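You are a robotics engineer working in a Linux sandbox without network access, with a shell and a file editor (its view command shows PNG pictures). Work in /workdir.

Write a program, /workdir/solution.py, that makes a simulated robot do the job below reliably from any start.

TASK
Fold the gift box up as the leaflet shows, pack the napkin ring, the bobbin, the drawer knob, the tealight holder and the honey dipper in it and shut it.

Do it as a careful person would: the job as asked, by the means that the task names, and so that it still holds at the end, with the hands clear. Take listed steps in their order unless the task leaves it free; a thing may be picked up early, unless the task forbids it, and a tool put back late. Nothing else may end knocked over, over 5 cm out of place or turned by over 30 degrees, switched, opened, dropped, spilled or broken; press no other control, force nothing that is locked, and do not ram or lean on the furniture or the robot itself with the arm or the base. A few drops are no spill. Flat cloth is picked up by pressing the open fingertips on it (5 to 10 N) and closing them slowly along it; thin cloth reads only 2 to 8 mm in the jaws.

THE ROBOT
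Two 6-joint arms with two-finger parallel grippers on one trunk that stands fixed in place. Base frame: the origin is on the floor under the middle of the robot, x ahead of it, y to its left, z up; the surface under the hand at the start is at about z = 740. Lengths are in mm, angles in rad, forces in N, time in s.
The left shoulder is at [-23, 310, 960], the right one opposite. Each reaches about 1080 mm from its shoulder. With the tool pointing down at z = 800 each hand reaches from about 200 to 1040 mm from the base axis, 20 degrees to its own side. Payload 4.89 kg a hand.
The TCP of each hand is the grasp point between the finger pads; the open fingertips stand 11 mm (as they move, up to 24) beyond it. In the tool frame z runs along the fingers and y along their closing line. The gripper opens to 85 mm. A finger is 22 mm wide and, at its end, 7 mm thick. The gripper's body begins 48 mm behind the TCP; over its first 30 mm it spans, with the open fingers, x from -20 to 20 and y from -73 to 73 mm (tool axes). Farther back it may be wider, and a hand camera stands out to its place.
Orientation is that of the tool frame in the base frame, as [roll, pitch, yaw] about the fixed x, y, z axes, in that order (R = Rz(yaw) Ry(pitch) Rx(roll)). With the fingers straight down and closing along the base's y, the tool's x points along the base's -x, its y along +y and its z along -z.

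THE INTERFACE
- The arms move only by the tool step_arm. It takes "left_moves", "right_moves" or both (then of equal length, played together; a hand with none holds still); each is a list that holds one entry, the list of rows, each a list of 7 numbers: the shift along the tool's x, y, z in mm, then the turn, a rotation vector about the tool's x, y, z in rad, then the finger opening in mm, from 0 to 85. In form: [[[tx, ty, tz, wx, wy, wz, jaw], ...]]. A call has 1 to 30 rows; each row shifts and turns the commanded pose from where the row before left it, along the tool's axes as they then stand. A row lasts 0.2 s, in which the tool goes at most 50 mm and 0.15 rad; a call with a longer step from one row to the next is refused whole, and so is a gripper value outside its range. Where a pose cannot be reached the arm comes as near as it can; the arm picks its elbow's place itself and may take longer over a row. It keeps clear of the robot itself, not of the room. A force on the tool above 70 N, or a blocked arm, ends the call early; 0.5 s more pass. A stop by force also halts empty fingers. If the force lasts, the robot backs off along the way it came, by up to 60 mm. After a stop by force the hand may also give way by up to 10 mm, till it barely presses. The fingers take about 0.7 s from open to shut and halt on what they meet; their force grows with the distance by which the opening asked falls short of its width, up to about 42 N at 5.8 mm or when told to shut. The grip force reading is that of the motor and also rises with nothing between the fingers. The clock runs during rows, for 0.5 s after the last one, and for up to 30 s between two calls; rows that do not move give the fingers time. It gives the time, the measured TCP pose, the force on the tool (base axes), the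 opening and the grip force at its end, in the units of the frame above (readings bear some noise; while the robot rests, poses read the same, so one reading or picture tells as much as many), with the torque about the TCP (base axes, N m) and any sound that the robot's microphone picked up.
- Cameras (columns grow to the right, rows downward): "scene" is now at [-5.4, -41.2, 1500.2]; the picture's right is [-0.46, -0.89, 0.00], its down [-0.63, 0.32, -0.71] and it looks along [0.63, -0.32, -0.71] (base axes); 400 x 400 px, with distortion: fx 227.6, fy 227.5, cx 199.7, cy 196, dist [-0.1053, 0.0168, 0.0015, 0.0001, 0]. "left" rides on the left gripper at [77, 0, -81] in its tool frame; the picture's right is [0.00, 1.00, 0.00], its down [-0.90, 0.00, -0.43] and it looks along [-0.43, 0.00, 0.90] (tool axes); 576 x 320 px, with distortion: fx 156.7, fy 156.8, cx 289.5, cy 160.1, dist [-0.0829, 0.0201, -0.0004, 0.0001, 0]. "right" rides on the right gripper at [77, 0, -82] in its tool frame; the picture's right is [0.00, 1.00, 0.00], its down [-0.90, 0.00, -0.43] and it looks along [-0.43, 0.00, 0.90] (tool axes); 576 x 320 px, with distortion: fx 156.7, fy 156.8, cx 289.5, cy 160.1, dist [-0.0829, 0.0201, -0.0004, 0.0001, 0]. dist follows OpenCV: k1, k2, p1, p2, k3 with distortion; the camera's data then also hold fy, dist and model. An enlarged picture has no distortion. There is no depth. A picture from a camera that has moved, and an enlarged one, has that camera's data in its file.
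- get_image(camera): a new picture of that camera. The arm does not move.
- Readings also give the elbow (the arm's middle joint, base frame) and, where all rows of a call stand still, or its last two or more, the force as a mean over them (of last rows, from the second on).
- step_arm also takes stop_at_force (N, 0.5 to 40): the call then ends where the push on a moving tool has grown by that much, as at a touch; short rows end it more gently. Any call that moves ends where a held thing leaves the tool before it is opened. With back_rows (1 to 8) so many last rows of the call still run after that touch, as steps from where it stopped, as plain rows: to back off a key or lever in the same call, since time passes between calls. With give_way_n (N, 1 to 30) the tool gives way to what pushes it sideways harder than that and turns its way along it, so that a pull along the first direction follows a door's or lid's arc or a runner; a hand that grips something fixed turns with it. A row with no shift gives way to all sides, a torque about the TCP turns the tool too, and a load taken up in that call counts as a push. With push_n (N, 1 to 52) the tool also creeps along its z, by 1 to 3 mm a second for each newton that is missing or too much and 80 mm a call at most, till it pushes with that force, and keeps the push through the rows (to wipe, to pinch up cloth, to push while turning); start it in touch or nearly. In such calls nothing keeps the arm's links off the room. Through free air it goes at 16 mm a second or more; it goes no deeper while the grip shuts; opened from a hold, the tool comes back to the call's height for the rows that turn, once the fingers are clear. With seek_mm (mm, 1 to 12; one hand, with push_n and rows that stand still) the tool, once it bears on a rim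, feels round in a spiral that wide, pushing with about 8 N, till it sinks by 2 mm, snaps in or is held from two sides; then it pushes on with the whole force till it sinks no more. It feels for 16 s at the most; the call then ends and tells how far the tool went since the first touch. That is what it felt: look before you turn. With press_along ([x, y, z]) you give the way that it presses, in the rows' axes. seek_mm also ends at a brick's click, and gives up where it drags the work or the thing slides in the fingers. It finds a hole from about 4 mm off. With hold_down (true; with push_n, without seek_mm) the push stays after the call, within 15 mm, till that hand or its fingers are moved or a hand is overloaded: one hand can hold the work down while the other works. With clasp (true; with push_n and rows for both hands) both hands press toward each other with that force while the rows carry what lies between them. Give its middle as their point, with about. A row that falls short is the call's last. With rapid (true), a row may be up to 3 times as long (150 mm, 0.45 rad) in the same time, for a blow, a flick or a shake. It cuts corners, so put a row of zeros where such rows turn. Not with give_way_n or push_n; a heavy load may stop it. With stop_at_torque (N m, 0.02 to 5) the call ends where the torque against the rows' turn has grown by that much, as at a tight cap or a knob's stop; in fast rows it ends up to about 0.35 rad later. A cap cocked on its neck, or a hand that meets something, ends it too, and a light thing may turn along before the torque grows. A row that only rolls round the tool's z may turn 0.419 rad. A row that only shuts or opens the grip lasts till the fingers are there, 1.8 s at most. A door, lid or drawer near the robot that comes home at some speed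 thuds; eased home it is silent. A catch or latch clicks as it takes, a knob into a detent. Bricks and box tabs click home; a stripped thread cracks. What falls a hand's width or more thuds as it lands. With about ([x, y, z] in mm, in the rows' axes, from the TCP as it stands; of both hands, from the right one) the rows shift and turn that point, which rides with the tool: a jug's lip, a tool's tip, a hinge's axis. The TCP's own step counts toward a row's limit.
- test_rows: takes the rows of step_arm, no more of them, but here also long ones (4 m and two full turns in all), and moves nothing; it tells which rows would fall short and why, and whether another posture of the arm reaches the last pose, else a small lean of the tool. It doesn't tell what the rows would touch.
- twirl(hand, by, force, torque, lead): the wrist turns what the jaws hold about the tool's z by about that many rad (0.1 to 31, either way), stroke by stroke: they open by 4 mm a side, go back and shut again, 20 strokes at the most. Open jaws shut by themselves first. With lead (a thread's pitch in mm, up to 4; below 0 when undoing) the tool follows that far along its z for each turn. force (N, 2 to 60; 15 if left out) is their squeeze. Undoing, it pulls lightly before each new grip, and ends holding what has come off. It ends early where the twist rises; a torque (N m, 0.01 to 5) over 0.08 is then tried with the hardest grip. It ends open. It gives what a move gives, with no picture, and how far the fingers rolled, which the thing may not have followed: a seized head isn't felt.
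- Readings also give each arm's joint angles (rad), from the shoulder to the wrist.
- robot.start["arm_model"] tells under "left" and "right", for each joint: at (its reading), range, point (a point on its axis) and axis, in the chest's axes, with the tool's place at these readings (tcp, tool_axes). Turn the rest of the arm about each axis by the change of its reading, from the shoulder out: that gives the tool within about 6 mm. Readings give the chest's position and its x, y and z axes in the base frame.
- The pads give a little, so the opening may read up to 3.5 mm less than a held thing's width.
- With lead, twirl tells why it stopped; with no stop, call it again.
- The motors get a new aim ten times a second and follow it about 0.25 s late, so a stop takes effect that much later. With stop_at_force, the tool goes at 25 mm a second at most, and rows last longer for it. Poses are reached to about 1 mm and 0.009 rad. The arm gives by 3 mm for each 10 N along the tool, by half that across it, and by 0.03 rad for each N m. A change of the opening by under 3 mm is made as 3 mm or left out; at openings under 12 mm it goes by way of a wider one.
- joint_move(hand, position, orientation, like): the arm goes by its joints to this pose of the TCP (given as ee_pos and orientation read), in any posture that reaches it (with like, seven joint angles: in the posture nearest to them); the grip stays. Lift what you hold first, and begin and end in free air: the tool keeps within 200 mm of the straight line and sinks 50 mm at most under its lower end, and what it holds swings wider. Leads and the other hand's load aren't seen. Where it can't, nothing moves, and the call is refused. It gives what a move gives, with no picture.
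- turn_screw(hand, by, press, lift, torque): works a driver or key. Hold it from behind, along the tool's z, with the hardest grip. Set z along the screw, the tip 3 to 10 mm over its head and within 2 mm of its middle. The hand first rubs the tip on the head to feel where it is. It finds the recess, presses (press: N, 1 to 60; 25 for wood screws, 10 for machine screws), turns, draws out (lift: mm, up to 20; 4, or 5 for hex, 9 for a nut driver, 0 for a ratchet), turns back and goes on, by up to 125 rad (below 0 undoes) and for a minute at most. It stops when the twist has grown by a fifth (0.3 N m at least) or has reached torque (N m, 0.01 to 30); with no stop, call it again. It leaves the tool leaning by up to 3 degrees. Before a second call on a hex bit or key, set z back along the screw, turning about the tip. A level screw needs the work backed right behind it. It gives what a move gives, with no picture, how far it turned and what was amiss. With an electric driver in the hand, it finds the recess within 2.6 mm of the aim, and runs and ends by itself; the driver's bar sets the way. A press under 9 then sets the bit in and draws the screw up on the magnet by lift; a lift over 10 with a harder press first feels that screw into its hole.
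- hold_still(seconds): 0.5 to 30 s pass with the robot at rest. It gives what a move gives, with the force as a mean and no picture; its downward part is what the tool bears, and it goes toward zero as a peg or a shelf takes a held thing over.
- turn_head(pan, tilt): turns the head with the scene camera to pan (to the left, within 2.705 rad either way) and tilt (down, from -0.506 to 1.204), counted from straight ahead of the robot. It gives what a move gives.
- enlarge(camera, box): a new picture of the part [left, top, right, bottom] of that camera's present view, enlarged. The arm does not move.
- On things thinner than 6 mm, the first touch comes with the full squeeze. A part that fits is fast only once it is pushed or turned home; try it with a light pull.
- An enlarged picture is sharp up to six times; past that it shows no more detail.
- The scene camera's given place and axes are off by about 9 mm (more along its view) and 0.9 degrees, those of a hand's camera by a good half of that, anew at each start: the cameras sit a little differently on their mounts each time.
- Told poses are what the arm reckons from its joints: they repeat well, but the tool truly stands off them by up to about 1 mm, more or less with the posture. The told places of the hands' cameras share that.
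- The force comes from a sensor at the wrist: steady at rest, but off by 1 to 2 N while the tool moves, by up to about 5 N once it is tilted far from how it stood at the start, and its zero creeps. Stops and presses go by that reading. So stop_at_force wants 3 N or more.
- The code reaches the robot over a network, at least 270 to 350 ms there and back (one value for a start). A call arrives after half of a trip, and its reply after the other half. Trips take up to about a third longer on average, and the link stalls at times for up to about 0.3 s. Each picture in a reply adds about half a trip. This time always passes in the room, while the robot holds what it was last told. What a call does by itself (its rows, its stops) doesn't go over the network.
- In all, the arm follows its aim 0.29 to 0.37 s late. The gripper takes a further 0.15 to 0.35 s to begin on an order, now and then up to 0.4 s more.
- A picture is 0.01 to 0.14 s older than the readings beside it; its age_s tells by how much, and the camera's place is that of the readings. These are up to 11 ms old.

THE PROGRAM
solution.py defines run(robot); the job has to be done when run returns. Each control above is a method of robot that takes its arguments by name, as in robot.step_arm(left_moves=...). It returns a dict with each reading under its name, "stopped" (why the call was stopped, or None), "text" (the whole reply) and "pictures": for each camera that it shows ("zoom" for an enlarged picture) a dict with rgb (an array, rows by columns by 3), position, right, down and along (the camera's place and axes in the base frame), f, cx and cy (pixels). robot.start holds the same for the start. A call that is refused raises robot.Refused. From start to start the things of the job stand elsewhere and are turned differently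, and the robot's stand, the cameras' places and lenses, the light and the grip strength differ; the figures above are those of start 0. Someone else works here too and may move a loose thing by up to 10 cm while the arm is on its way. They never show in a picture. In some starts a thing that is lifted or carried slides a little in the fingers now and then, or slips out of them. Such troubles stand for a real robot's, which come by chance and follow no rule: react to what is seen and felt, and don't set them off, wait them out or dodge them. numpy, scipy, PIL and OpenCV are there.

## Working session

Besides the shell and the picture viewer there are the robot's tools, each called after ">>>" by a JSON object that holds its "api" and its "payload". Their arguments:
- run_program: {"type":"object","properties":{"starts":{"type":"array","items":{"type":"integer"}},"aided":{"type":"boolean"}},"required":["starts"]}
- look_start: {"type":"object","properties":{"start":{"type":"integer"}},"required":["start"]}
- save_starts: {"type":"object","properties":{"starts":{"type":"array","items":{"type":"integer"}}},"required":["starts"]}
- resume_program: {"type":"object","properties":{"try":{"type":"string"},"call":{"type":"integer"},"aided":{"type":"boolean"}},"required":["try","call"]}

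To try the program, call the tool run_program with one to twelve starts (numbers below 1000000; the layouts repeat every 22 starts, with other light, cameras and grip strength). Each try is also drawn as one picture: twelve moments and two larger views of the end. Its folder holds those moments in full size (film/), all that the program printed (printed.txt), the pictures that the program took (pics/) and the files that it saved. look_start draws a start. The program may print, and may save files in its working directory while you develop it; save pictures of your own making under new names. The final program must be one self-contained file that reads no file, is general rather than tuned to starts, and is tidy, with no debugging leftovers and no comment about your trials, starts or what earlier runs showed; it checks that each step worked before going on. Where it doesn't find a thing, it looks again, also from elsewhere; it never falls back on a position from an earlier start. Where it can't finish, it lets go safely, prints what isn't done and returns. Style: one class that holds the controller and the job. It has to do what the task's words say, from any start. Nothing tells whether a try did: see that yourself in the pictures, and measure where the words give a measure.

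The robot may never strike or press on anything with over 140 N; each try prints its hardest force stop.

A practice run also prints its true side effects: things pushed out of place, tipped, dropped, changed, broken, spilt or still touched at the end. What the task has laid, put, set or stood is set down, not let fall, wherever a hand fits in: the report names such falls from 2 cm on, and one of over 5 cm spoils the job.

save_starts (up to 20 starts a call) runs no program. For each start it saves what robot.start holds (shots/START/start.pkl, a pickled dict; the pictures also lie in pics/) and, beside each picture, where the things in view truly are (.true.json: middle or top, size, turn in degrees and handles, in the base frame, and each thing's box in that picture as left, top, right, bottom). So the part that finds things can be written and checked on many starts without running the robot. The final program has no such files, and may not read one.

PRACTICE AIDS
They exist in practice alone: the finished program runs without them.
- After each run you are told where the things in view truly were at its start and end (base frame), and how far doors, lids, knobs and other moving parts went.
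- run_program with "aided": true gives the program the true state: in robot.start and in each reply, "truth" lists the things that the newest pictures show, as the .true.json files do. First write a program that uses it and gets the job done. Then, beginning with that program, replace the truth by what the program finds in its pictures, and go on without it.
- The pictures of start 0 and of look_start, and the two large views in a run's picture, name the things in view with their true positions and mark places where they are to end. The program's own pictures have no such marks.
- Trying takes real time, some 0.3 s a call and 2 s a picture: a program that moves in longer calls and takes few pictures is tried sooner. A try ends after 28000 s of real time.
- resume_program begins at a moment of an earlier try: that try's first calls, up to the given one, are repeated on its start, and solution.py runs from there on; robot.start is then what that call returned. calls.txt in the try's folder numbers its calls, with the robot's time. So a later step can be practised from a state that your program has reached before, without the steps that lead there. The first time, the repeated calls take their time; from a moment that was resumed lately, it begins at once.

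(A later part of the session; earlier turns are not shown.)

>>> {"api": "run_program", "payload": {"starts": [146,147,148,149,150,151,152,153,154,155,156,157], "aided": false}}

```text
start 146: the program ran to its end; ended at 905 s after 351 calls; force stops 0; side effects: none; picture: runs/124_start146/film.png
truly, at the start (base frame, mm): gift box middle [633.0, 432.0, 741.0], turned 60.0 degrees; napkin ring middle [1027.0, 235.0, 751.0], turned -63.0 degrees; gift box inside top [632.0, 433.0, 743.0], turned 60.0 degrees; bobbin middle [885.0, 328.0, 752.0], turned -61.0 degrees; drawer knob middle [873.0, 232.0, 752.0], turned -9.0 degrees; tealight holder middle [970.0, 123.0, 751.0], turned -143.0 degrees; honey dipper middle [828.0, 108.0, 751.0], turned -54.0 degrees; gift box back wall middle [524.0, 495.0, 741.0], turned to -0.0 degrees (shut 90.0, open 0.0); gift box right side middle [693.0, 537.0, 741.0], turned to 0.0 degrees (shut 90.0, open 0.0); gift box left side middle [573.0, 328.0, 741.0], turned to 0.0 degrees (shut 90.0, open 0.0); gift box right back ear middle [585.0, 599.0, 741.0], turned to 0.0 degrees (shut 90.0, open 0.0); gift box left back ear middle [465.0, 390.0, 741.0], turned to 0.0 degrees (shut 90.0, open 0.0); gift box front wall middle [742.0, 370.0, 741.0], turned to -0.0 degrees (shut 90.0, open 0.0); gift box wall top middle [766.0, 356.0, 741.0], turned to 0.0 degrees (shut 90.0, open 0.0); gift box lid middle [420.0, 555.0, 741.0], turned to 0.0 degrees (shut 90.0, open 0.0); gift box right front ear middle [804.0, 473.0, 741.0], turned to -0.0 degrees (shut 90.0, open 0.0)
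truly, at the end (base frame, mm): gift box middle [601.0, 268.0, 741.0], turned 43.0 degrees; napkin ring middle [624.0, 308.0, 754.0], turned -5.0 degrees; gift box inside top [600.0, 269.0, 743.0], turned 43.0 degrees; bobbin middle [609.0, 214.0, 755.0], turned -107.0 degrees; honey dipper middle [557.0, 319.0, 754.0], turned -138.0 degrees; gift box right back ear middle [585.0, 387.0, 766.0], turned to 89.5 degrees (shut 90.0, open 0.0); gift box back wall middle [532.0, 343.0, 766.0], turned to 88.6 degrees (shut 90.0, open 0.0)
truly, parts that move: gift box back wall turns from 90 (shut) to 0 (open) degrees: -0 at the start, -0 to 90.5 on the way, 88.6 at the end; gift box right side turns from 90 (shut) to 0 (open) degrees: 0 at the start, 0 to 161.2 on the way, 89.1 at the end; gift box left side turns from 90 (shut) to 0 (open) degrees: 0 at the start, 0 to 159.9 on the way, 89.3 at the end; gift box right back ear turns from 90 (shut) to 0 (open) degrees: 0 at the start, -78.9 to 159.8 on the way, 89.5 at the end; gift box left back ear turns from 90 (shut) to 0 (open) degrees: 0 at the start, -75.8 to 158.4 on the way, 89.5 at the end; gift box front wall turns from 90 (shut) to 0 (open) degrees: -0 at the start, -0 to 92.3 on the way, 89.4 at the end; gift box wall top turns from 90 (shut) to 0 (open) degrees: 0 at the start, 0 to 97.8 on the way, 89.5 at the end; gift box lid turns from 90 (shut) to 0 (open) degrees: 0 at the start, -0.4 to 92.2 on the way, 92.2 at the end
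The box is folded, packed and shut.

start 147: the program ran to its end; ended at 795 s after 305 calls; force stops 0; side effects: none; picture: runs/124_start147/film.png
truly, at the start (base frame, mm): gift box middle [572.0, -210.0, 741.0], turned 2.0 degrees; napkin ring middle [588.0, -507.0, 751.0], turned -19.0 degrees; gift box inside top [572.0, -208.0, 743.0], turned 2.0 degrees; bobbin middle [582.0, -606.0, 752.0], turned -6.0 degrees; drawer knob middle [480.0, -468.0, 752.0], turned -158.0 degrees; tealight holder middle [787.0, -406.0, 751.0], turned -83.0 degrees; honey dipper middle [879.0, -550.0, 751.0], turned -16.0 degrees; gift box left back ear middle [447.0, -90.0, 741.0], turned to 0.0 degrees (shut 90.0, open 0.0); gift box left lid wing middle [452.0, 35.0, 741.0], turned to 0.0 degrees (shut 90.0, open 0.0); gift box back wall middle [567.0, -84.0, 741.0], turned to -0.0 degrees (shut 90.0, open 0.0); gift box lid middle [563.0, 36.0, 741.0], turned to 0.0 degrees (shut 90.0, open 0.0); gift box left side middle [452.0, -215.0, 741.0], turned to 0.0 degrees (shut 90.0, open 0.0); gift box lid flap middle [558.0, 152.0, 741.0], turned to 0.0 degrees (shut 90.0, open 0.0); gift box right lid wing middle [673.0, 44.0, 741.0], turned to 0.0 degrees (shut 90.0, open 0.0); gift box right back ear middle [688.0, -80.0, 741.0], turned to 0.0 degrees (shut 90.0, open 0.0); gift box right side middle [693.0, -205.0, 741.0], turned to 0.0 degrees (shut 90.0, open 0.0)
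truly, at the end (base frame, mm): gift box middle [524.0, -149.0, 741.0], turned 2.0 degrees; napkin ring middle [565.0, -136.0, 754.0], turned 29.0 degrees; gift box inside top [524.0, -147.0, 743.0], turned 2.0 degrees; bobbin middle [500.0, -198.0, 755.0], turned 71.0 degrees; drawer knob middle [565.0, -190.0, 755.0], turned -65.0 degrees; vane middle [495.0, 483.0, 768.0], turned -90.0 degrees; vane middle [551.0, 483.0, 768.0], turned -90.0 degrees; vane hub middle [520.0, 655.0, 749.0], turned -90.0 degrees; vane middle [607.0, 483.0, 768.0], turned -90.0 degrees; candle middle [653.0, 625.0, 776.0], turned -90.0 degrees
truly, parts that move: gift box left back ear turns from 90 (shut) to 0 (open) degrees: 0 at the start, -73.9 to 161.5 on the way, 89.4 at the end; gift box left lid wing turns from 90 (shut) to 0 (open) degrees: 0 at the start, 0 to 171.5 on the way, 97.5 at the end; gift box back wall turns from 90 (shut) to 0 (open) degrees: -0 at the start, -0 to 90.5 on the way, 87.4 at the end; gift box lid turns from 90 (shut) to 0 (open) degrees: 0 at the start, -2.1 to 93.1 on the way, 93.1 at the end; gift box left side turns from 90 (shut) to 0 (open) degrees: 0 at the start, 0 to 159.4 on the way, 89.6 at the end; gift box lid flap turns from 90 (shut) to 0 (open) degrees: 0 at the start, 0 to 128.4 on the way, 86.5 at the end; gift box right lid wing turns from 90 (shut) to 0 (open) degrees: 0 at the start, 0 to 172 on the way, 97.1 at the end; gift box right back ear turns from 90 (shut) to 0 (open) degrees: 0 at the start, -78.4 to 161.1 on the way, 89.4 at the end
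The box is folded, packed and shut.

start 148: the program ran to its end; ended at 882 s after 336 calls; force stops 0; side effects: none; picture: runs/124_start148/film.png
truly, at the start (base frame, mm): gift box middle [746.0, 207.0, 741.0], turned 53.0 degrees; napkin ring middle [1022.0, 186.0, 751.0], turned 85.0 degrees; gift box inside top [744.0, 208.0, 743.0], turned 53.0 degrees; bobbin middle [881.0, 124.0, 755.0], turned 32.0 degrees; drawer knob middle [991.0, 92.0, 752.0], turned -140.0 degrees; tealight holder middle [1112.0, 269.0, 751.0], turned -147.0 degrees; honey dipper middle [843.0, 25.0, 752.0], turned -35.0 degrees; gift box lid middle [548.0, 354.0, 741.0], turned to 0.0 degrees (shut 90.0, open 0.0); gift box right lid wing middle [612.0, 445.0, 741.0], turned to 0.0 degrees (shut 90.0, open 0.0); gift box back wall middle [645.0, 282.0, 741.0], turned to -0.0 degrees (shut 90.0, open 0.0); gift box lid flap middle [455.0, 423.0, 741.0], turned to 0.0 degrees (shut 90.0, open 0.0); gift box right back ear middle [717.0, 378.0, 741.0], turned to 0.0 degrees (shut 90.0, open 0.0); gift box left lid wing middle [479.0, 267.0, 741.0], turned to 0.0 degrees (shut 90.0, open 0.0); gift box left back ear middle [573.0, 185.0, 741.0], turned to 0.0 degrees (shut 90.0, open 0.0); gift box right side middle [818.0, 304.0, 741.0], turned to 0.0 degrees (shut 90.0, open 0.0); gift box left side middle [674.0, 110.0, 741.0], turned to 0.0 degrees (shut 90.0, open 0.0)
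truly, at the end (base frame, mm): gift box middle [621.0, 252.0, 741.0], turned 44.0 degrees; napkin ring middle [641.0, 288.0, 754.0], turned 159.0 degrees; gift box inside top [619.0, 253.0, 743.0], turned 44.0 degrees; honey dipper middle [574.0, 299.0, 754.0], turned -136.0 degrees
truly, parts that move: gift box lid turns from 90 (shut) to 0 (open) degrees: 0 at the start, -2.1 to 93.6 on the way, 93.6 at the end; gift box right lid wing turns from 90 (shut) to 0 (open) degrees: 0 at the start, 0 to 172 on the way, 96.8 at the end; gift box back wall turns from 90 (shut) to 0 (open) degrees: -0 at the start, -0 to 90.5 on the way, 88.1 at the end; gift box lid flap turns from 90 (shut) to 0 (open) degrees: 0 at the start, 0 to 130.8 on the way, 86.2 at the end; gift box right back ear turns from 90 (shut) to 0 (open) degrees: 0 at the start, -78.7 to 158 on the way, 89.4 at the end; gift box left lid wing turns from 90 (shut) to 0 (open) degrees: 0 at the start, 0 to 171.6 on the way, 97 at the end; gift box left back ear turns from 90 (shut) to 0 (open) degrees: 0 at the start, -73.7 to 161.3 on the way, 89.4 at the end; gift box right side turns from 90 (shut) to 0 (open) degrees: 0 at the start, 0 to 160.8 on the way, 89.1 at the end
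The box is folded, packed and shut.

start 149: the program ran to its end; ended at 865 s after 324 calls; force stops 0; side effects: none; picture: runs/124_start149/film.png
truly, at the start (base frame, mm): gift box middle [662.0, 376.0, 742.0], turned 51.0 degrees; napkin ring middle [960.0, 247.0, 751.0], turned 22.0 degrees; gift box inside top [661.0, 377.0, 743.0], turned 51.0 degrees; bobbin middle [921.0, 340.0, 752.0], turned 7.0 degrees; drawer knob middle [1027.0, 325.0, 752.0], turned -66.0 degrees; tealight holder middle [728.0, 102.0, 751.0], turned 20.0 degrees; honey dipper middle [893.0, 103.0, 751.0], turned -42.0 degrees; gift box left back ear middle [489.0, 360.0, 742.0], turned to -0.0 degrees (shut 90.0, open 0.0); gift box left lid wing middle [398.0, 445.0, 741.0], turned to 0.0 degrees (shut 90.0, open 0.0); gift box back wall middle [564.0, 455.0, 742.0], turned to -0.1 degrees (shut 90.0, open 0.0); gift box lid middle [469.0, 530.0, 741.0], turned to 0.1 degrees (shut 90.0, open 0.0); gift box left side middle [587.0, 282.0, 742.0], turned to -0.0 degrees (shut 90.0, open 0.0); gift box lid flap middle [379.0, 602.0, 741.0], turned to -0.0 degrees (shut 90.0, open 0.0); gift box right lid wing middle [536.0, 618.0, 741.0], turned to 0.0 degrees (shut 90.0, open 0.0); gift box left front ear middle [686.0, 202.0, 742.0], turned to -0.0 degrees (shut 90.0, open 0.0); gift box right back ear middle [639.0, 548.0, 742.0], turned to -0.0 degrees (shut 90.0, open 0.0)
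truly, at the end (base frame, mm): gift box middle [603.0, 276.0, 741.0], turned 44.0 degrees; napkin ring middle [624.0, 313.0, 754.0], turned 66.0 degrees; gift box inside top [602.0, 277.0, 743.0], turned 44.0 degrees; bobbin middle [614.0, 220.0, 755.0], turned -39.0 degrees; drawer knob middle [656.0, 271.0, 755.0], turned -85.0 degrees; tealight holder middle [564.0, 255.0, 754.0], turned 19.0 degrees; gift box right back ear middle [584.0, 395.0, 766.0], turned to 89.4 degrees (shut 90.0, open 0.0); gift box back wall middle [531.0, 349.0, 766.0], turned to 87.5 degrees (shut 90.0, open 0.0)
truly, parts that move: gift box left back ear turns from 90 (shut) to 0 (open) degrees: -0 at the start, -76 to 159.5 on the way, 89.4 at the end; gift box left lid wing turns from 90 (shut) to 0 (open) degrees: 0 at the start, 0 to 172 on the way, 98 at the end; gift box back wall turns from 90 (shut) to 0 (open) degrees: -0.1 at the start, -0.1 to 90.5 on the way, 87.5 at the end; gift box lid turns from 90 (shut) to 0 (open) degrees: 0.1 at the start, -1.5 to 93.1 on the way, 93.1 at the end; gift box left side turns from 90 (shut) to 0 (open) degrees: -0 at the start, -0 to 160 on the way, 89.3 at the end; gift box lid flap turns from 90 (shut) to 0 (open) degrees: -0 at the start, -0 to 131.3 on the way, 86.6 at the end; gift box right lid wing turns from 90 (shut) to 0 (open) degrees: 0 at the start, 0 to 172 on the way, 97.2 at the end; gift box left front ear turns from 90 (shut) to 0 (open) degrees: -0 at the start, -76 to 142.5 on the way, 89.6 at the end
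The box is folded, packed and shut.

start 150: the program ran to its end; ended at 901 s after 356 calls; force stops 0; side effects: none; picture: runs/124_start150/film.png
truly, at the start (base frame, mm): gift box middle [618.0, 467.0, 742.0], turned 20.0 degrees; napkin ring middle [702.0, 125.0, 751.0], turned 5.0 degrees; gift box inside top [618.0, 469.0, 743.0], turned 20.0 degrees; bobbin middle [884.0, 40.0, 752.0], turned -78.0 degrees; drawer knob middle [1004.0, 130.0, 752.0], turned -110.0 degrees; tealight holder middle [934.0, 199.0, 751.0], turned 149.0 degrees; honey dipper middle [867.0, 348.0, 751.0], turned 51.0 degrees; gift box left side middle [505.0, 426.0, 742.0], turned to -0.0 degrees (shut 90.0, open 0.0); gift box left front ear middle [548.0, 306.0, 742.0], turned to -0.0 degrees (shut 90.0, open 0.0); gift box left back ear middle [463.0, 544.0, 742.0], turned to -0.0 degrees (shut 90.0, open 0.0); gift box front wall middle [661.0, 349.0, 742.0], turned to -0.0 degrees (shut 90.0, open 0.0); gift box wall top middle [670.0, 323.0, 742.0], turned to 0.0 degrees (shut 90.0, open 0.0); gift box back wall middle [576.0, 585.0, 742.0], turned to -0.1 degrees (shut 90.0, open 0.0); gift box inner wall middle [679.0, 298.0, 742.0], turned to 0.0 degrees (shut 90.0, open 0.0); gift box left lid wing middle [430.0, 664.0, 741.0], turned to 0.0 degrees (shut 90.0, open 0.0); gift box right side middle [732.0, 508.0, 742.0], turned to -0.0 degrees (shut 90.0, open 0.0)
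truly, at the end (base frame, mm): gift box middle [592.0, 271.0, 741.0], turned 42.0 degrees; napkin ring middle [614.0, 306.0, 754.0], turned 62.0 degrees; gift box inside top [591.0, 272.0, 743.0], turned 42.0 degrees; drawer knob middle [646.0, 264.0, 755.0], turned -112.0 degrees; tealight holder middle [552.0, 253.0, 754.0], turned -154.0 degrees; honey dipper middle [543.0, 317.0, 754.0], turned 42.0 degrees; gift box right back ear middle [577.0, 390.0, 766.0], turned to 89.4 degrees (shut 90.0, open 0.0); gift box back wall middle [523.0, 346.0, 766.0], turned to 87.6 degrees (shut 90.0, open 0.0)
truly, parts that move: gift box left side turns from 90 (shut) to 0 (open) degrees: -0 at the start, -0 to 159 on the way, 89.9 at the end; gift box left front ear turns from 90 (shut) to 0 (open) degrees: -0 at the start, -72.8 to 143.5 on the way, 89.6 at the end; gift box left back ear turns from 90 (shut) to 0 (open) degrees: -0 at the start, -72.8 to 160.9 on the way, 89.4 at the end; gift box front wall turns from 90 (shut) to 0 (open) degrees: -0 at the start, -0 to 92.5 on the way, 89.4 at the end; gift box wall top turns from 90 (shut) to 0 (open) degrees: 0 at the start, 0 to 97.8 on the way, 87.5 at the end; gift box back wall turns from 90 (shut) to 0 (open) degrees: -0.1 at the start, -0.1 to 90.5 on the way, 87.6 at the end; gift box inner wall turns from 90 (shut) to 0 (open) degrees: 0 at the start, 0 to 115.7 on the way, 91.7 at the end; gift box left lid wing turns from 90 (shut) to 0 (open) degrees: 0 at the start, 0 to 172 on the way, 97.2 at the end
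The box is folded, packed and shut.

start 151: the program ran to its end; ended at 804 s after 319 calls; force stops 0; side effects: none; picture: runs/124_start151/film.png
truly, at the start (base frame, mm): gift box middle [698.0, -213.0, 741.0], turned -2.0 degrees; napkin ring middle [708.0, -513.0, 751.0], turned 176.0 degrees; gift box inside top [698.0, -211.0, 743.0], turned -2.0 degrees; bobbin middle [540.0, -464.0, 752.0], turned -68.0 degrees; drawer knob middle [755.0, -591.0, 752.0], turned 63.0 degrees; tealight holder middle [794.0, -505.0, 751.0], turned 171.0 degrees; honey dipper middle [880.0, -387.0, 751.0], turned 97.0 degrees; gift box left back ear middle [582.0, -84.0, 741.0], turned to 0.0 degrees (shut 90.0, open 0.0); gift box left lid wing middle [596.0, 40.0, 741.0], turned to 0.0 degrees (shut 90.0, open 0.0); gift box left side middle [578.0, -209.0, 741.0], turned to 0.0 degrees (shut 90.0, open 0.0); gift box back wall middle [703.0, -87.0, 741.0], turned to -0.0 degrees (shut 90.0, open 0.0); gift box lid middle [707.0, 33.0, 741.0], turned to 0.0 degrees (shut 90.0, open 0.0); gift box left front ear middle [573.0, -336.0, 741.0], turned to -0.0 degrees (shut 90.0, open 0.0); gift box lid flap middle [711.0, 149.0, 741.0], turned to 0.0 degrees (shut 90.0, open 0.0); gift box inner wall middle [692.0, -393.0, 741.0], turned to 0.0 degrees (shut 90.0, open 0.0); gift box wall top middle [693.0, -366.0, 741.0], turned to 0.0 degrees (shut 90.0, open 0.0)
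truly, at the end (base frame, mm): gift box middle [573.0, -146.0, 741.0], turned 4.0 degrees; napkin ring middle [615.0, -133.0, 754.0], turned -123.0 degrees; gift box inside top [573.0, -145.0, 743.0], turned 4.0 degrees; bobbin middle [548.0, -201.0, 755.0], turned 26.0 degrees; drawer knob middle [614.0, -189.0, 755.0], turned 158.0 degrees; tealight holder middle [532.0, -138.0, 754.0], turned -140.0 degrees; vane middle [545.0, 483.0, 768.0], turned -90.0 degrees; vane middle [601.0, 483.0, 768.0], turned -90.0 degrees; vane hub middle [570.0, 655.0, 749.0], turned -90.0 degrees; vane middle [657.0, 483.0, 768.0], turned -90.0 degrees
truly, parts that move: gift box left back ear turns from 90 (shut) to 0 (open) degrees: 0 at the start, -73.3 to 160.5 on the way, 89.4 at the end; gift box left lid wing turns from 90 (shut) to 0 (open) degrees: 0 at the start, 0 to 172 on the way, 97.7 at the end; gift box left side turns from 90 (shut) to 0 (open) degrees: 0 at the start, 0 to 159.2 on the way, 89.6 at the end; gift box back wall turns from 90 (shut) to 0 (open) degrees: -0 at the start, -0 to 90.5 on the way, 87.5 at the end; gift box lid turns from 90 (shut) to 0 (open) degrees: 0 at the start, -2.3 to 93.3 on the way, 93.3 at the end; gift box left front ear turns from 90 (shut) to 0 (open) degrees: -0 at the start, -73.3 to 140 on the way, 89.6 at the end; gift box lid flap turns from 90 (shut) to 0 (open) degrees: 0 at the start, 0 to 129.8 on the way, 86.4 at the end; gift box inner wall turns from 90 (shut) to 0 (open) degrees: 0 at the start, 0 to 110.5 on the way, 85.3 at the end
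The box is folded, packed and shut.

start 152: the program ran to its end; ended at 945 s after 382 calls; force stops 0; side effects: none; picture: runs/124_start152/film.png
truly, at the start (base frame, mm): gift box middle [651.0, 327.0, 741.0], turned 57.0 degrees; napkin ring middle [866.0, 177.0, 751.0], turned -148.0 degrees; gift box inside top [650.0, 328.0, 743.0], turned 57.0 degrees; bobbin middle [923.0, 125.0, 752.0], turned 67.0 degrees; drawer knob middle [1064.0, 164.0, 752.0], turned -166.0 degrees; tealight holder middle [972.0, 196.0, 751.0], turned -174.0 degrees; honey dipper middle [1055.0, 273.0, 751.0], turned -29.0 degrees; gift box back wall middle [546.0, 396.0, 741.0], turned to -0.0 degrees (shut 90.0, open 0.0); gift box right back ear middle [613.0, 497.0, 741.0], turned to 0.0 degrees (shut 90.0, open 0.0); gift box lid middle [445.0, 462.0, 741.0], turned to 0.0 degrees (shut 90.0, open 0.0); gift box right lid wing middle [503.0, 557.0, 741.0], turned to 0.0 degrees (shut 90.0, open 0.0); gift box right side middle [717.0, 428.0, 741.0], turned to 0.0 degrees (shut 90.0, open 0.0); gift box left back ear middle [480.0, 295.0, 741.0], turned to 0.0 degrees (shut 90.0, open 0.0); gift box left lid wing middle [382.0, 371.0, 741.0], turned to 0.0 degrees (shut 90.0, open 0.0); gift box left side middle [585.0, 226.0, 741.0], turned to 0.0 degrees (shut 90.0, open 0.0); gift box left front ear middle [692.0, 157.0, 741.0], turned to -0.0 degrees (shut 90.0, open 0.0)
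truly, at the end (base frame, mm): gift box middle [611.0, 260.0, 741.0], turned 45.0 degrees; gift box inside top [609.0, 261.0, 743.0], turned 45.0 degrees; drawer knob middle [666.0, 248.0, 755.0], turned -168.0 degrees; tealight holder middle [572.0, 236.0, 754.0], turned -144.0 degrees; honey dipper middle [560.0, 306.0, 754.0], turned -135.0 degrees
truly, parts that move: gift box back wall turns from 90 (shut) to 0 (open) degrees: -0 at the start, -0 to 90.5 on the way, 87.9 at the end; gift box right back ear turns from 90 (shut) to 0 (open) degrees: 0 at the start, -78.9 to 155.9 on the way, 90 at the end; gift box lid turns from 90 (shut) to 0 (open) degrees: 0 at the start, -2.1 to 93.8 on the way, 93.8 at the end; gift box right lid wing turns from 90 (shut) to 0 (open) degrees: 0 at the start, 0 to 172 on the way, 96.1 at the end; gift box right side turns from 90 (shut) to 0 (open) degrees: 0 at the start, 0 to 161 on the way, 89 at the end; gift box left back ear turns from 90 (shut) to 0 (open) degrees: 0 at the start, -72.2 to 162.6 on the way, 89.4 at the end; gift box left lid wing turns from 90 (shut) to 0 (open) degrees: 0 at the start, 0 to 172 on the way, 96.6 at the end; gift box left side turns from 90 (shut) to 0 (open) degrees: 0 at the start, 0 to 158.8 on the way, 89.5 at the end
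Trying again: the box is not where it was.
Trying again: the box is not where it was.
Trying again: the box is not where it was.
The box is folded, packed and shut.

start 153: the program ran to its end; ended at 847 s after 320 calls; force stops 0; side effects: none; picture: runs/124_start153/film.png
truly, at the start (base frame, mm): gift box middle [703.0, 302.0, 741.0], turned 33.0 degrees; napkin ring middle [835.0, 62.0, 751.0], turned -70.0 degrees; gift box inside top [702.0, 303.0, 743.0], turned 33.0 degrees; bobbin middle [1040.0, 184.0, 752.0], turned 117.0 degrees; drawer knob middle [972.0, 322.0, 752.0], turned 37.0 degrees; tealight holder middle [908.0, 397.0, 751.0], turned 89.0 degrees; honey dipper middle [949.0, 127.0, 751.0], turned -150.0 degrees; gift box left back ear middle [533.0, 342.0, 741.0], turned to 0.0 degrees (shut 90.0, open 0.0); gift box back wall middle [634.0, 408.0, 741.0], turned to -0.0 degrees (shut 90.0, open 0.0); gift box left lid wing middle [474.0, 451.0, 741.0], turned to 0.0 degrees (shut 90.0, open 0.0); gift box left side middle [601.0, 237.0, 741.0], turned to 0.0 degrees (shut 90.0, open 0.0); gift box lid middle [569.0, 509.0, 741.0], turned to 0.0 degrees (shut 90.0, open 0.0); gift box right back ear middle [736.0, 473.0, 741.0], turned to 0.0 degrees (shut 90.0, open 0.0); gift box right lid wing middle [660.0, 572.0, 741.0], turned to 0.0 degrees (shut 90.0, open 0.0); gift box left front ear middle [670.0, 130.0, 741.0], turned to -0.0 degrees (shut 90.0, open 0.0); gift box lid flap middle [506.0, 606.0, 741.0], turned to 0.0 degrees (shut 90.0, open 0.0)
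truly, at the end (base frame, mm): gift box middle [650.0, 292.0, 741.0], turned 44.0 degrees; napkin ring middle [671.0, 332.0, 754.0], turned -29.0 degrees; gift box inside top [649.0, 293.0, 743.0], turned 44.0 degrees; bobbin middle [661.0, 244.0, 755.0], turned 132.0 degrees; drawer knob middle [704.0, 286.0, 755.0], turned 21.0 degrees; tealight holder middle [614.0, 273.0, 754.0], turned 73.0 degrees; honey dipper middle [601.0, 342.0, 754.0], turned -137.0 degrees; gift box back wall middle [578.0, 366.0, 766.0], turned to 87.5 degrees (shut 90.0, open 0.0)
truly, parts that move: gift box left back ear turns from 90 (shut) to 0 (open) degrees: 0 at the start, -74.8 to 160.4 on the way, 89.5 at the end; gift box back wall turns from 90 (shut) to 0 (open) degrees: -0 at the start, -0 to 90.5 on the way, 87.5 at the end; gift box left lid wing turns from 90 (shut) to 0 (open) degrees: 0 at the start, 0 to 170.9 on the way, 96.5 at the end; gift box left side turns from 90 (shut) to 0 (open) degrees: 0 at the start, 0 to 159.6 on the way, 89.3 at the end; gift box lid turns from 90 (shut) to 0 (open) degrees: 0 at the start, -1.8 to 93.1 on the way, 93.1 at the end; gift box right back ear turns from 90 (shut) to 0 (open) degrees: 0 at the start, -78.6 to 156.9 on the way, 89.5 at the end; gift box right lid wing turns from 90 (shut) to 0 (open) degrees: 0 at the start, 0 to 172 on the way, 96.8 at the end; gift box left front ear turns from 90 (shut) to 0 (open) degrees: -0 at the start, -74.9 to 145.3 on the way, 89.6 at the end
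The box is folded, packed and shut.

start 154: the program ran to its end; ended at 831 s after 328 calls; force stops 0; side effects: none; picture: runs/124_start154/film.png
truly, at the start (base frame, mm): gift box middle [631.0, -224.0, 742.0], turned 11.0 degrees; napkin ring middle [700.0, -628.0, 751.0], turned -143.0 degrees; gift box inside top [631.0, -222.0, 743.0], turned 11.0 degrees; bobbin middle [533.0, -509.0, 752.0], turned -94.0 degrees; drawer knob middle [722.0, -516.0, 752.0], turned 5.0 degrees; tealight holder middle [903.0, -484.0, 751.0], turned 19.0 degrees; honey dipper middle [893.0, -601.0, 751.0], turned 82.0 degrees; gift box back wall middle [607.0, -100.0, 742.0], turned to -0.1 degrees (shut 90.0, open 0.0); gift box lid middle [584.0, 18.0, 741.0], turned to 0.1 degrees (shut 90.0, open 0.0); gift box left lid wing middle [474.0, 0.0, 741.0], turned to 0.0 degrees (shut 90.0, open 0.0); gift box left back ear middle [489.0, -124.0, 742.0], turned to -0.0 degrees (shut 90.0, open 0.0); gift box left front ear middle [537.0, -372.0, 742.0], turned to -0.0 degrees (shut 90.0, open 0.0); gift box right lid wing middle [692.0, 43.0, 741.0], turned to 0.0 degrees (shut 90.0, open 0.0); gift box right back ear middle [725.0, -78.0, 742.0], turned to -0.0 degrees (shut 90.0, open 0.0); gift box lid flap middle [561.0, 132.0, 741.0], turned to -0.0 degrees (shut 90.0, open 0.0); gift box left side middle [512.0, -247.0, 742.0], turned to -0.0 degrees (shut 90.0, open 0.0)
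truly, at the end (base frame, mm): gift box middle [575.0, -164.0, 741.0], turned 1.0 degrees; napkin ring middle [617.0, -153.0, 754.0], turned -82.0 degrees; gift box inside top [575.0, -162.0, 743.0], turned 1.0 degrees; bobbin middle [547.0, -215.0, 755.0], turned -3.0 degrees; drawer knob middle [613.0, -207.0, 755.0], turned 81.0 degrees; tealight holder middle [531.0, -151.0, 754.0], turned 50.0 degrees; honey dipper middle [580.0, -97.0, 754.0], turned -179.0 degrees; vane middle [545.0, 433.0, 768.0], turned -90.0 degrees; vane hub middle [570.0, 605.0, 749.0], turned -90.0 degrees; vane middle [601.0, 433.0, 768.0], turned -90.0 degrees
truly, parts that move: gift box back wall turns from 90 (shut) to 0 (open) degrees: -0.1 at the start, -0.1 to 90.5 on the way, 87.5 at the end; gift box lid turns from 90 (shut) to 0 (open) degrees: 0.1 at the start, -2 to 94.4 on the way, 94.4 at the end; gift box left lid wing turns from 90 (shut) to 0 (open) degrees: 0 at the start, 0 to 171.8 on the way, 96.1 at the end; gift box left back ear turns from 90 (shut) to 0 (open) degrees: -0 at the start, -74.6 to 162.7 on the way, 89.4 at the end; gift box left front ear turns from 90 (shut) to 0 (open) degrees: -0 at the start, -74.7 to 140.2 on the way, 89.6 at the end; gift box right lid wing turns from 90 (shut) to 0 (open) degrees: 0 at the start, 0 to 172 on the way, 96.8 at the end; gift box right back ear turns from 90 (shut) to 0 (open) degrees: -0 at the start, -78.1 to 162.8 on the way, 89.4 at the end; gift box lid flap turns from 90 (shut) to 0 (open) degrees: -0 at the start, -0 to 131.3 on the way, 85.3 at the end
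Trying again: the box is not where it was.
The box is folded, packed and shut.

start 155: the program ran to its end; ended at 985 s after 384 calls; force stops 0; side effects: none; picture: runs/124_start155/film.png
truly, at the start (base frame, mm): gift box middle [645.0, 525.0, 742.0], turned 90.0 degrees; napkin ring middle [965.0, 378.0, 751.0], turned -121.0 degrees; gift box inside top [643.0, 525.0, 743.0], turned 90.0 degrees; bobbin middle [815.0, 161.0, 752.0], turned 18.0 degrees; drawer knob middle [1050.0, 190.0, 752.0], turned 20.0 degrees; tealight holder middle [887.0, 342.0, 751.0], turned -85.0 degrees; honey dipper middle [896.0, 135.0, 751.0], turned 70.0 degrees; gift box back wall middle [519.0, 526.0, 742.0], turned to -0.1 degrees (shut 90.0, open 0.0); gift box lid middle [398.0, 527.0, 741.0], turned to 0.1 degrees (shut 90.0, open 0.0); gift box left back ear middle [519.0, 406.0, 742.0], turned to -0.0 degrees (shut 90.0, open 0.0); gift box left lid wing middle [395.0, 416.0, 741.0], turned to 0.0 degrees (shut 90.0, open 0.0); gift box right back ear middle [520.0, 647.0, 742.0], turned to -0.0 degrees (shut 90.0, open 0.0); gift box right lid wing middle [396.0, 638.0, 741.0], turned to 0.0 degrees (shut 90.0, open 0.0); gift box left side middle [644.0, 405.0, 742.0], turned to -0.0 degrees (shut 90.0, open 0.0); gift box lid flap middle [282.0, 527.0, 741.0], turned to -0.0 degrees (shut 90.0, open 0.0); gift box right side middle [645.0, 646.0, 742.0], turned to -0.0 degrees (shut 90.0, open 0.0)
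truly, at the end (base frame, mm): gift box middle [684.0, 326.0, 741.0], turned 46.0 degrees; napkin ring middle [705.0, 362.0, 754.0], turned -72.0 degrees; gift box inside top [683.0, 327.0, 743.0], turned 46.0 degrees; bobbin middle [697.0, 271.0, 755.0], turned -128.0 degrees; tealight holder middle [647.0, 303.0, 754.0], turned 141.0 degrees; honey dipper middle [638.0, 373.0, 754.0], turned 45.0 degrees
truly, parts that move: gift box back wall turns from 90 (shut) to 0 (open) degrees: -0.1 at the start, -0.1 to 90.5 on the way, 87.5 at the end; gift box lid turns from 90 (shut) to 0 (open) degrees: 0.1 at the start, -2.1 to 94.4 on the way, 94.4 at the end; gift box left back ear turns from 90 (shut) to 0 (open) degrees: -0 at the start, -71.9 to 160.9 on the way, 89.5 at the end; gift box left lid wing turns from 90 (shut) to 0 (open) degrees: 0 at the start, 0 to 169.6 on the way, 94.5 at the end; gift box right back ear turns from 90 (shut) to 0 (open) degrees: -0 at the start, -78.9 to 158.1 on the way, 89.5 at the end; gift box right lid wing turns from 90 (shut) to 0 (open) degrees: 0 at the start, 0 to 172 on the way, 97 at the end; gift box left side turns from 90 (shut) to 0 (open) degrees: -0 at the start, -0 to 158.7 on the way, 89.6 at the end; gift box lid flap turns from 90 (shut) to 0 (open) degrees: -0 at the start, -0 to 131.9 on the way, 85.3 at the end
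The box is folded, packed and shut.

start 156: the program ran to its end; ended at 863 s after 343 calls; force stops 0; side effects: none; picture: runs/124_start156/film.png
truly, at the start (base frame, mm): gift box middle [690.0, 434.0, 742.0], turned 58.0 degrees; napkin ring middle [879.0, 126.0, 751.0], turned 33.0 degrees; gift box inside top [688.0, 435.0, 743.0], turned 58.0 degrees; bobbin middle [808.0, 172.0, 752.0], turned -179.0 degrees; drawer knob middle [887.0, 256.0, 752.0], turned 56.0 degrees; tealight holder middle [985.0, 297.0, 751.0], turned -122.0 degrees; honey dipper middle [987.0, 150.0, 751.0], turned -140.0 degrees; gift box left back ear middle [520.0, 397.0, 742.0], turned to -0.0 degrees (shut 90.0, open 0.0); gift box left lid wing middle [419.0, 470.0, 741.0], turned to 0.0 degrees (shut 90.0, open 0.0); gift box back wall middle [582.0, 500.0, 742.0], turned to -0.1 degrees (shut 90.0, open 0.0); gift box lid middle [480.0, 563.0, 741.0], turned to 0.1 degrees (shut 90.0, open 0.0); gift box left side middle [626.0, 331.0, 742.0], turned to -0.0 degrees (shut 90.0, open 0.0); gift box lid flap middle [381.0, 624.0, 741.0], turned to -0.0 degrees (shut 90.0, open 0.0); gift box right lid wing middle [535.0, 659.0, 741.0], turned to 0.0 degrees (shut 90.0, open 0.0); gift box right back ear middle [646.0, 602.0, 742.0], turned to -0.0 degrees (shut 90.0, open 0.0); gift box left front ear middle [735.0, 264.0, 742.0], turned to -0.0 degrees (shut 90.0, open 0.0)
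truly, at the end (base frame, mm): gift box middle [598.0, 265.0, 741.0], turned 44.0 degrees; napkin ring middle [621.0, 302.0, 754.0], turned 62.0 degrees; gift box inside top [597.0, 266.0, 743.0], turned 44.0 degrees; bobbin middle [609.0, 208.0, 755.0], turned 134.0 degrees; drawer knob middle [652.0, 259.0, 755.0], turned 130.0 degrees; tealight holder middle [559.0, 243.0, 754.0], turned 151.0 degrees; honey dipper middle [547.0, 310.0, 754.0], turned 44.0 degrees; gift box right back ear middle [581.0, 384.0, 766.0], turned to 89.4 degrees (shut 90.0, open 0.0); gift box back wall middle [528.0, 339.0, 766.0], turned to 87.5 degrees (shut 90.0, open 0.0)
truly, parts that move: gift box left back ear turns from 90 (shut) to 0 (open) degrees: -0 at the start, -74.4 to 161.2 on the way, 89.4 at the end; gift box left lid wing turns from 90 (shut) to 0 (open) degrees: 0 at the start, 0 to 172 on the way, 97.5 at the end; gift box back wall turns from 90 (shut) to 0 (open) degrees: -0.1 at the start, -0.1 to 90.5 on the way, 87.5 at the end; gift box lid turns from 90 (shut) to 0 (open) degrees: 0.1 at the start, -1.5 to 92.9 on the way, 92.9 at the end; gift box left side turns from 90 (shut) to 0 (open) degrees: -0 at the start, -0 to 159.5 on the way, 90 at the end; gift box lid flap turns from 90 (shut) to 0 (open) degrees: -0 at the start, -0 to 132.1 on the way, 86.8 at the end; gift box right lid wing turns from 90 (shut) to 0 (open) degrees: 0 at the start, 0 to 172 on the way, 96.7 at the end; gift box right back ear turns from 90 (shut) to 0 (open) degrees: -0 at the start, -78.9 to 157.5 on the way, 89.4 at the end
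The box is folded, packed and shut.

start 157: the program ran to its end; ended at 951 s after 351 calls; force stops 0; side effects: none; picture: runs/124_start157/film.png
truly, at the start (base frame, mm): gift box middle [753.0, 306.0, 741.0], turned 39.0 degrees; napkin ring middle [921.0, 231.0, 754.0], turned 7.0 degrees; gift box inside top [752.0, 308.0, 743.0], turned 39.0 degrees; bobbin middle [955.0, 328.0, 752.0], turned 171.0 degrees; drawer knob middle [951.0, 115.0, 752.0], turned -108.0 degrees; tealight holder middle [1038.0, 282.0, 751.0], turned 34.0 degrees; honey dipper middle [774.0, 54.0, 751.0], turned 35.0 degrees; gift box lid middle [599.0, 499.0, 741.0], turned to 0.0 degrees (shut 90.0, open 0.0); gift box back wall middle [674.0, 405.0, 741.0], turned to -0.0 degrees (shut 90.0, open 0.0); gift box left lid wing middle [510.0, 432.0, 741.0], turned to 0.0 degrees (shut 90.0, open 0.0); gift box left back ear middle [580.0, 329.0, 741.0], turned to 0.0 degrees (shut 90.0, open 0.0); gift box right lid wing middle [683.0, 571.0, 741.0], turned to 0.0 degrees (shut 90.0, open 0.0); gift box right back ear middle [768.0, 479.0, 741.0], turned to 0.0 degrees (shut 90.0, open 0.0); gift box lid flap middle [526.0, 589.0, 741.0], turned to 0.0 degrees (shut 90.0, open 0.0); gift box left side middle [658.0, 231.0, 741.0], turned to 0.0 degrees (shut 90.0, open 0.0); box leaflet middle [908.0, 599.0, 873.0], turned -41.0 degrees
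truly, at the end (base frame, mm): gift box middle [620.0, 252.0, 741.0], turned 44.0 degrees; napkin ring middle [643.0, 290.0, 754.0], turned 51.0 degrees; gift box inside top [618.0, 254.0, 743.0], turned 44.0 degrees; bobbin middle [630.0, 198.0, 755.0], turned 111.0 degrees; tealight holder middle [582.0, 234.0, 754.0], turned -41.0 degrees; honey dipper middle [572.0, 298.0, 754.0], turned 44.0 degrees
truly, parts that move: gift box lid turns from 90 (shut) to 0 (open) degrees: 0 at the start, -2.6 to 94.3 on the way, 94.3 at the end; gift box back wall turns from 90 (shut) to 0 (open) degrees: -0 at the start, -0 to 90.5 on the way, 87.6 at the end; gift box left lid wing turns from 90 (shut) to 0 (open) degrees: 0 at the start, 0 to 172 on the way, 97.9 at the end; gift box left back ear turns from 90 (shut) to 0 (open) degrees: 0 at the start, -76 to 158.3 on the way, 89.4 at the end; gift box right lid wing turns from 90 (shut) to 0 (open) degrees: 0 at the start, 0 to 172 on the way, 96.5 at the end; gift box right back ear turns from 90 (shut) to 0 (open) degrees: 0 at the start, -78.9 to 160.6 on the way, 89.4 at the end; gift box lid flap turns from 90 (shut) to 0 (open) degrees: 0 at the start, 0 to 130 on the way, 85.5 at the end; gift box left side turns from 90 (shut) to 0 (open) degrees: 0 at the start, 0 to 160 on the way, 90.1 at the end
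The box is folded, packed and shut.
```

```bash
cd /workdir/my; cat ends.py; python3 ends.py 124 -1 a.png; python3 ends.py 124 -5 b.png; ls /workdir/runs/124_start146 /workdir/runs/124_start146/film
```

```text
import sys,glob,cv2,numpy as np
ims=[]
for d in sorted(glob.glob('/workdir/runs/%s*'%sys.argv[1])):
    z=sorted(f for f in glob.glob(d+'/pics/*zoom*.png'))
    for k in map(int,sys.argv[2].split(',')):
        im=cv2.resize(cv2.imread(z[k]),(460,255),interpolation=cv2.INTER_AREA); cv2.putText(im,d.split('start')[1],(4,16),0,.6,(0,255,255),2); ims.append(im)
ims+=[ims[0]*0]*(-len(ims)%3)
cv2.imwrite('/workdir/my/'+sys.argv[3],np.vstack([np.hstack(ims[i:i+3]) for i in range(0,len(ims),3)]))
/workdir/runs/124_start146:
calls.txt
film
film.png
pics
printed.txt
solution.py

/workdir/runs/124_start146/film:
00_0s.png
01_39s.png
02_65s.png
03_106s.png
04_135s.png
05_206s.png
06_270s.png
07_381s.png
08_473s.png
09_668s.png
10_783s.png
11_905s.png
```

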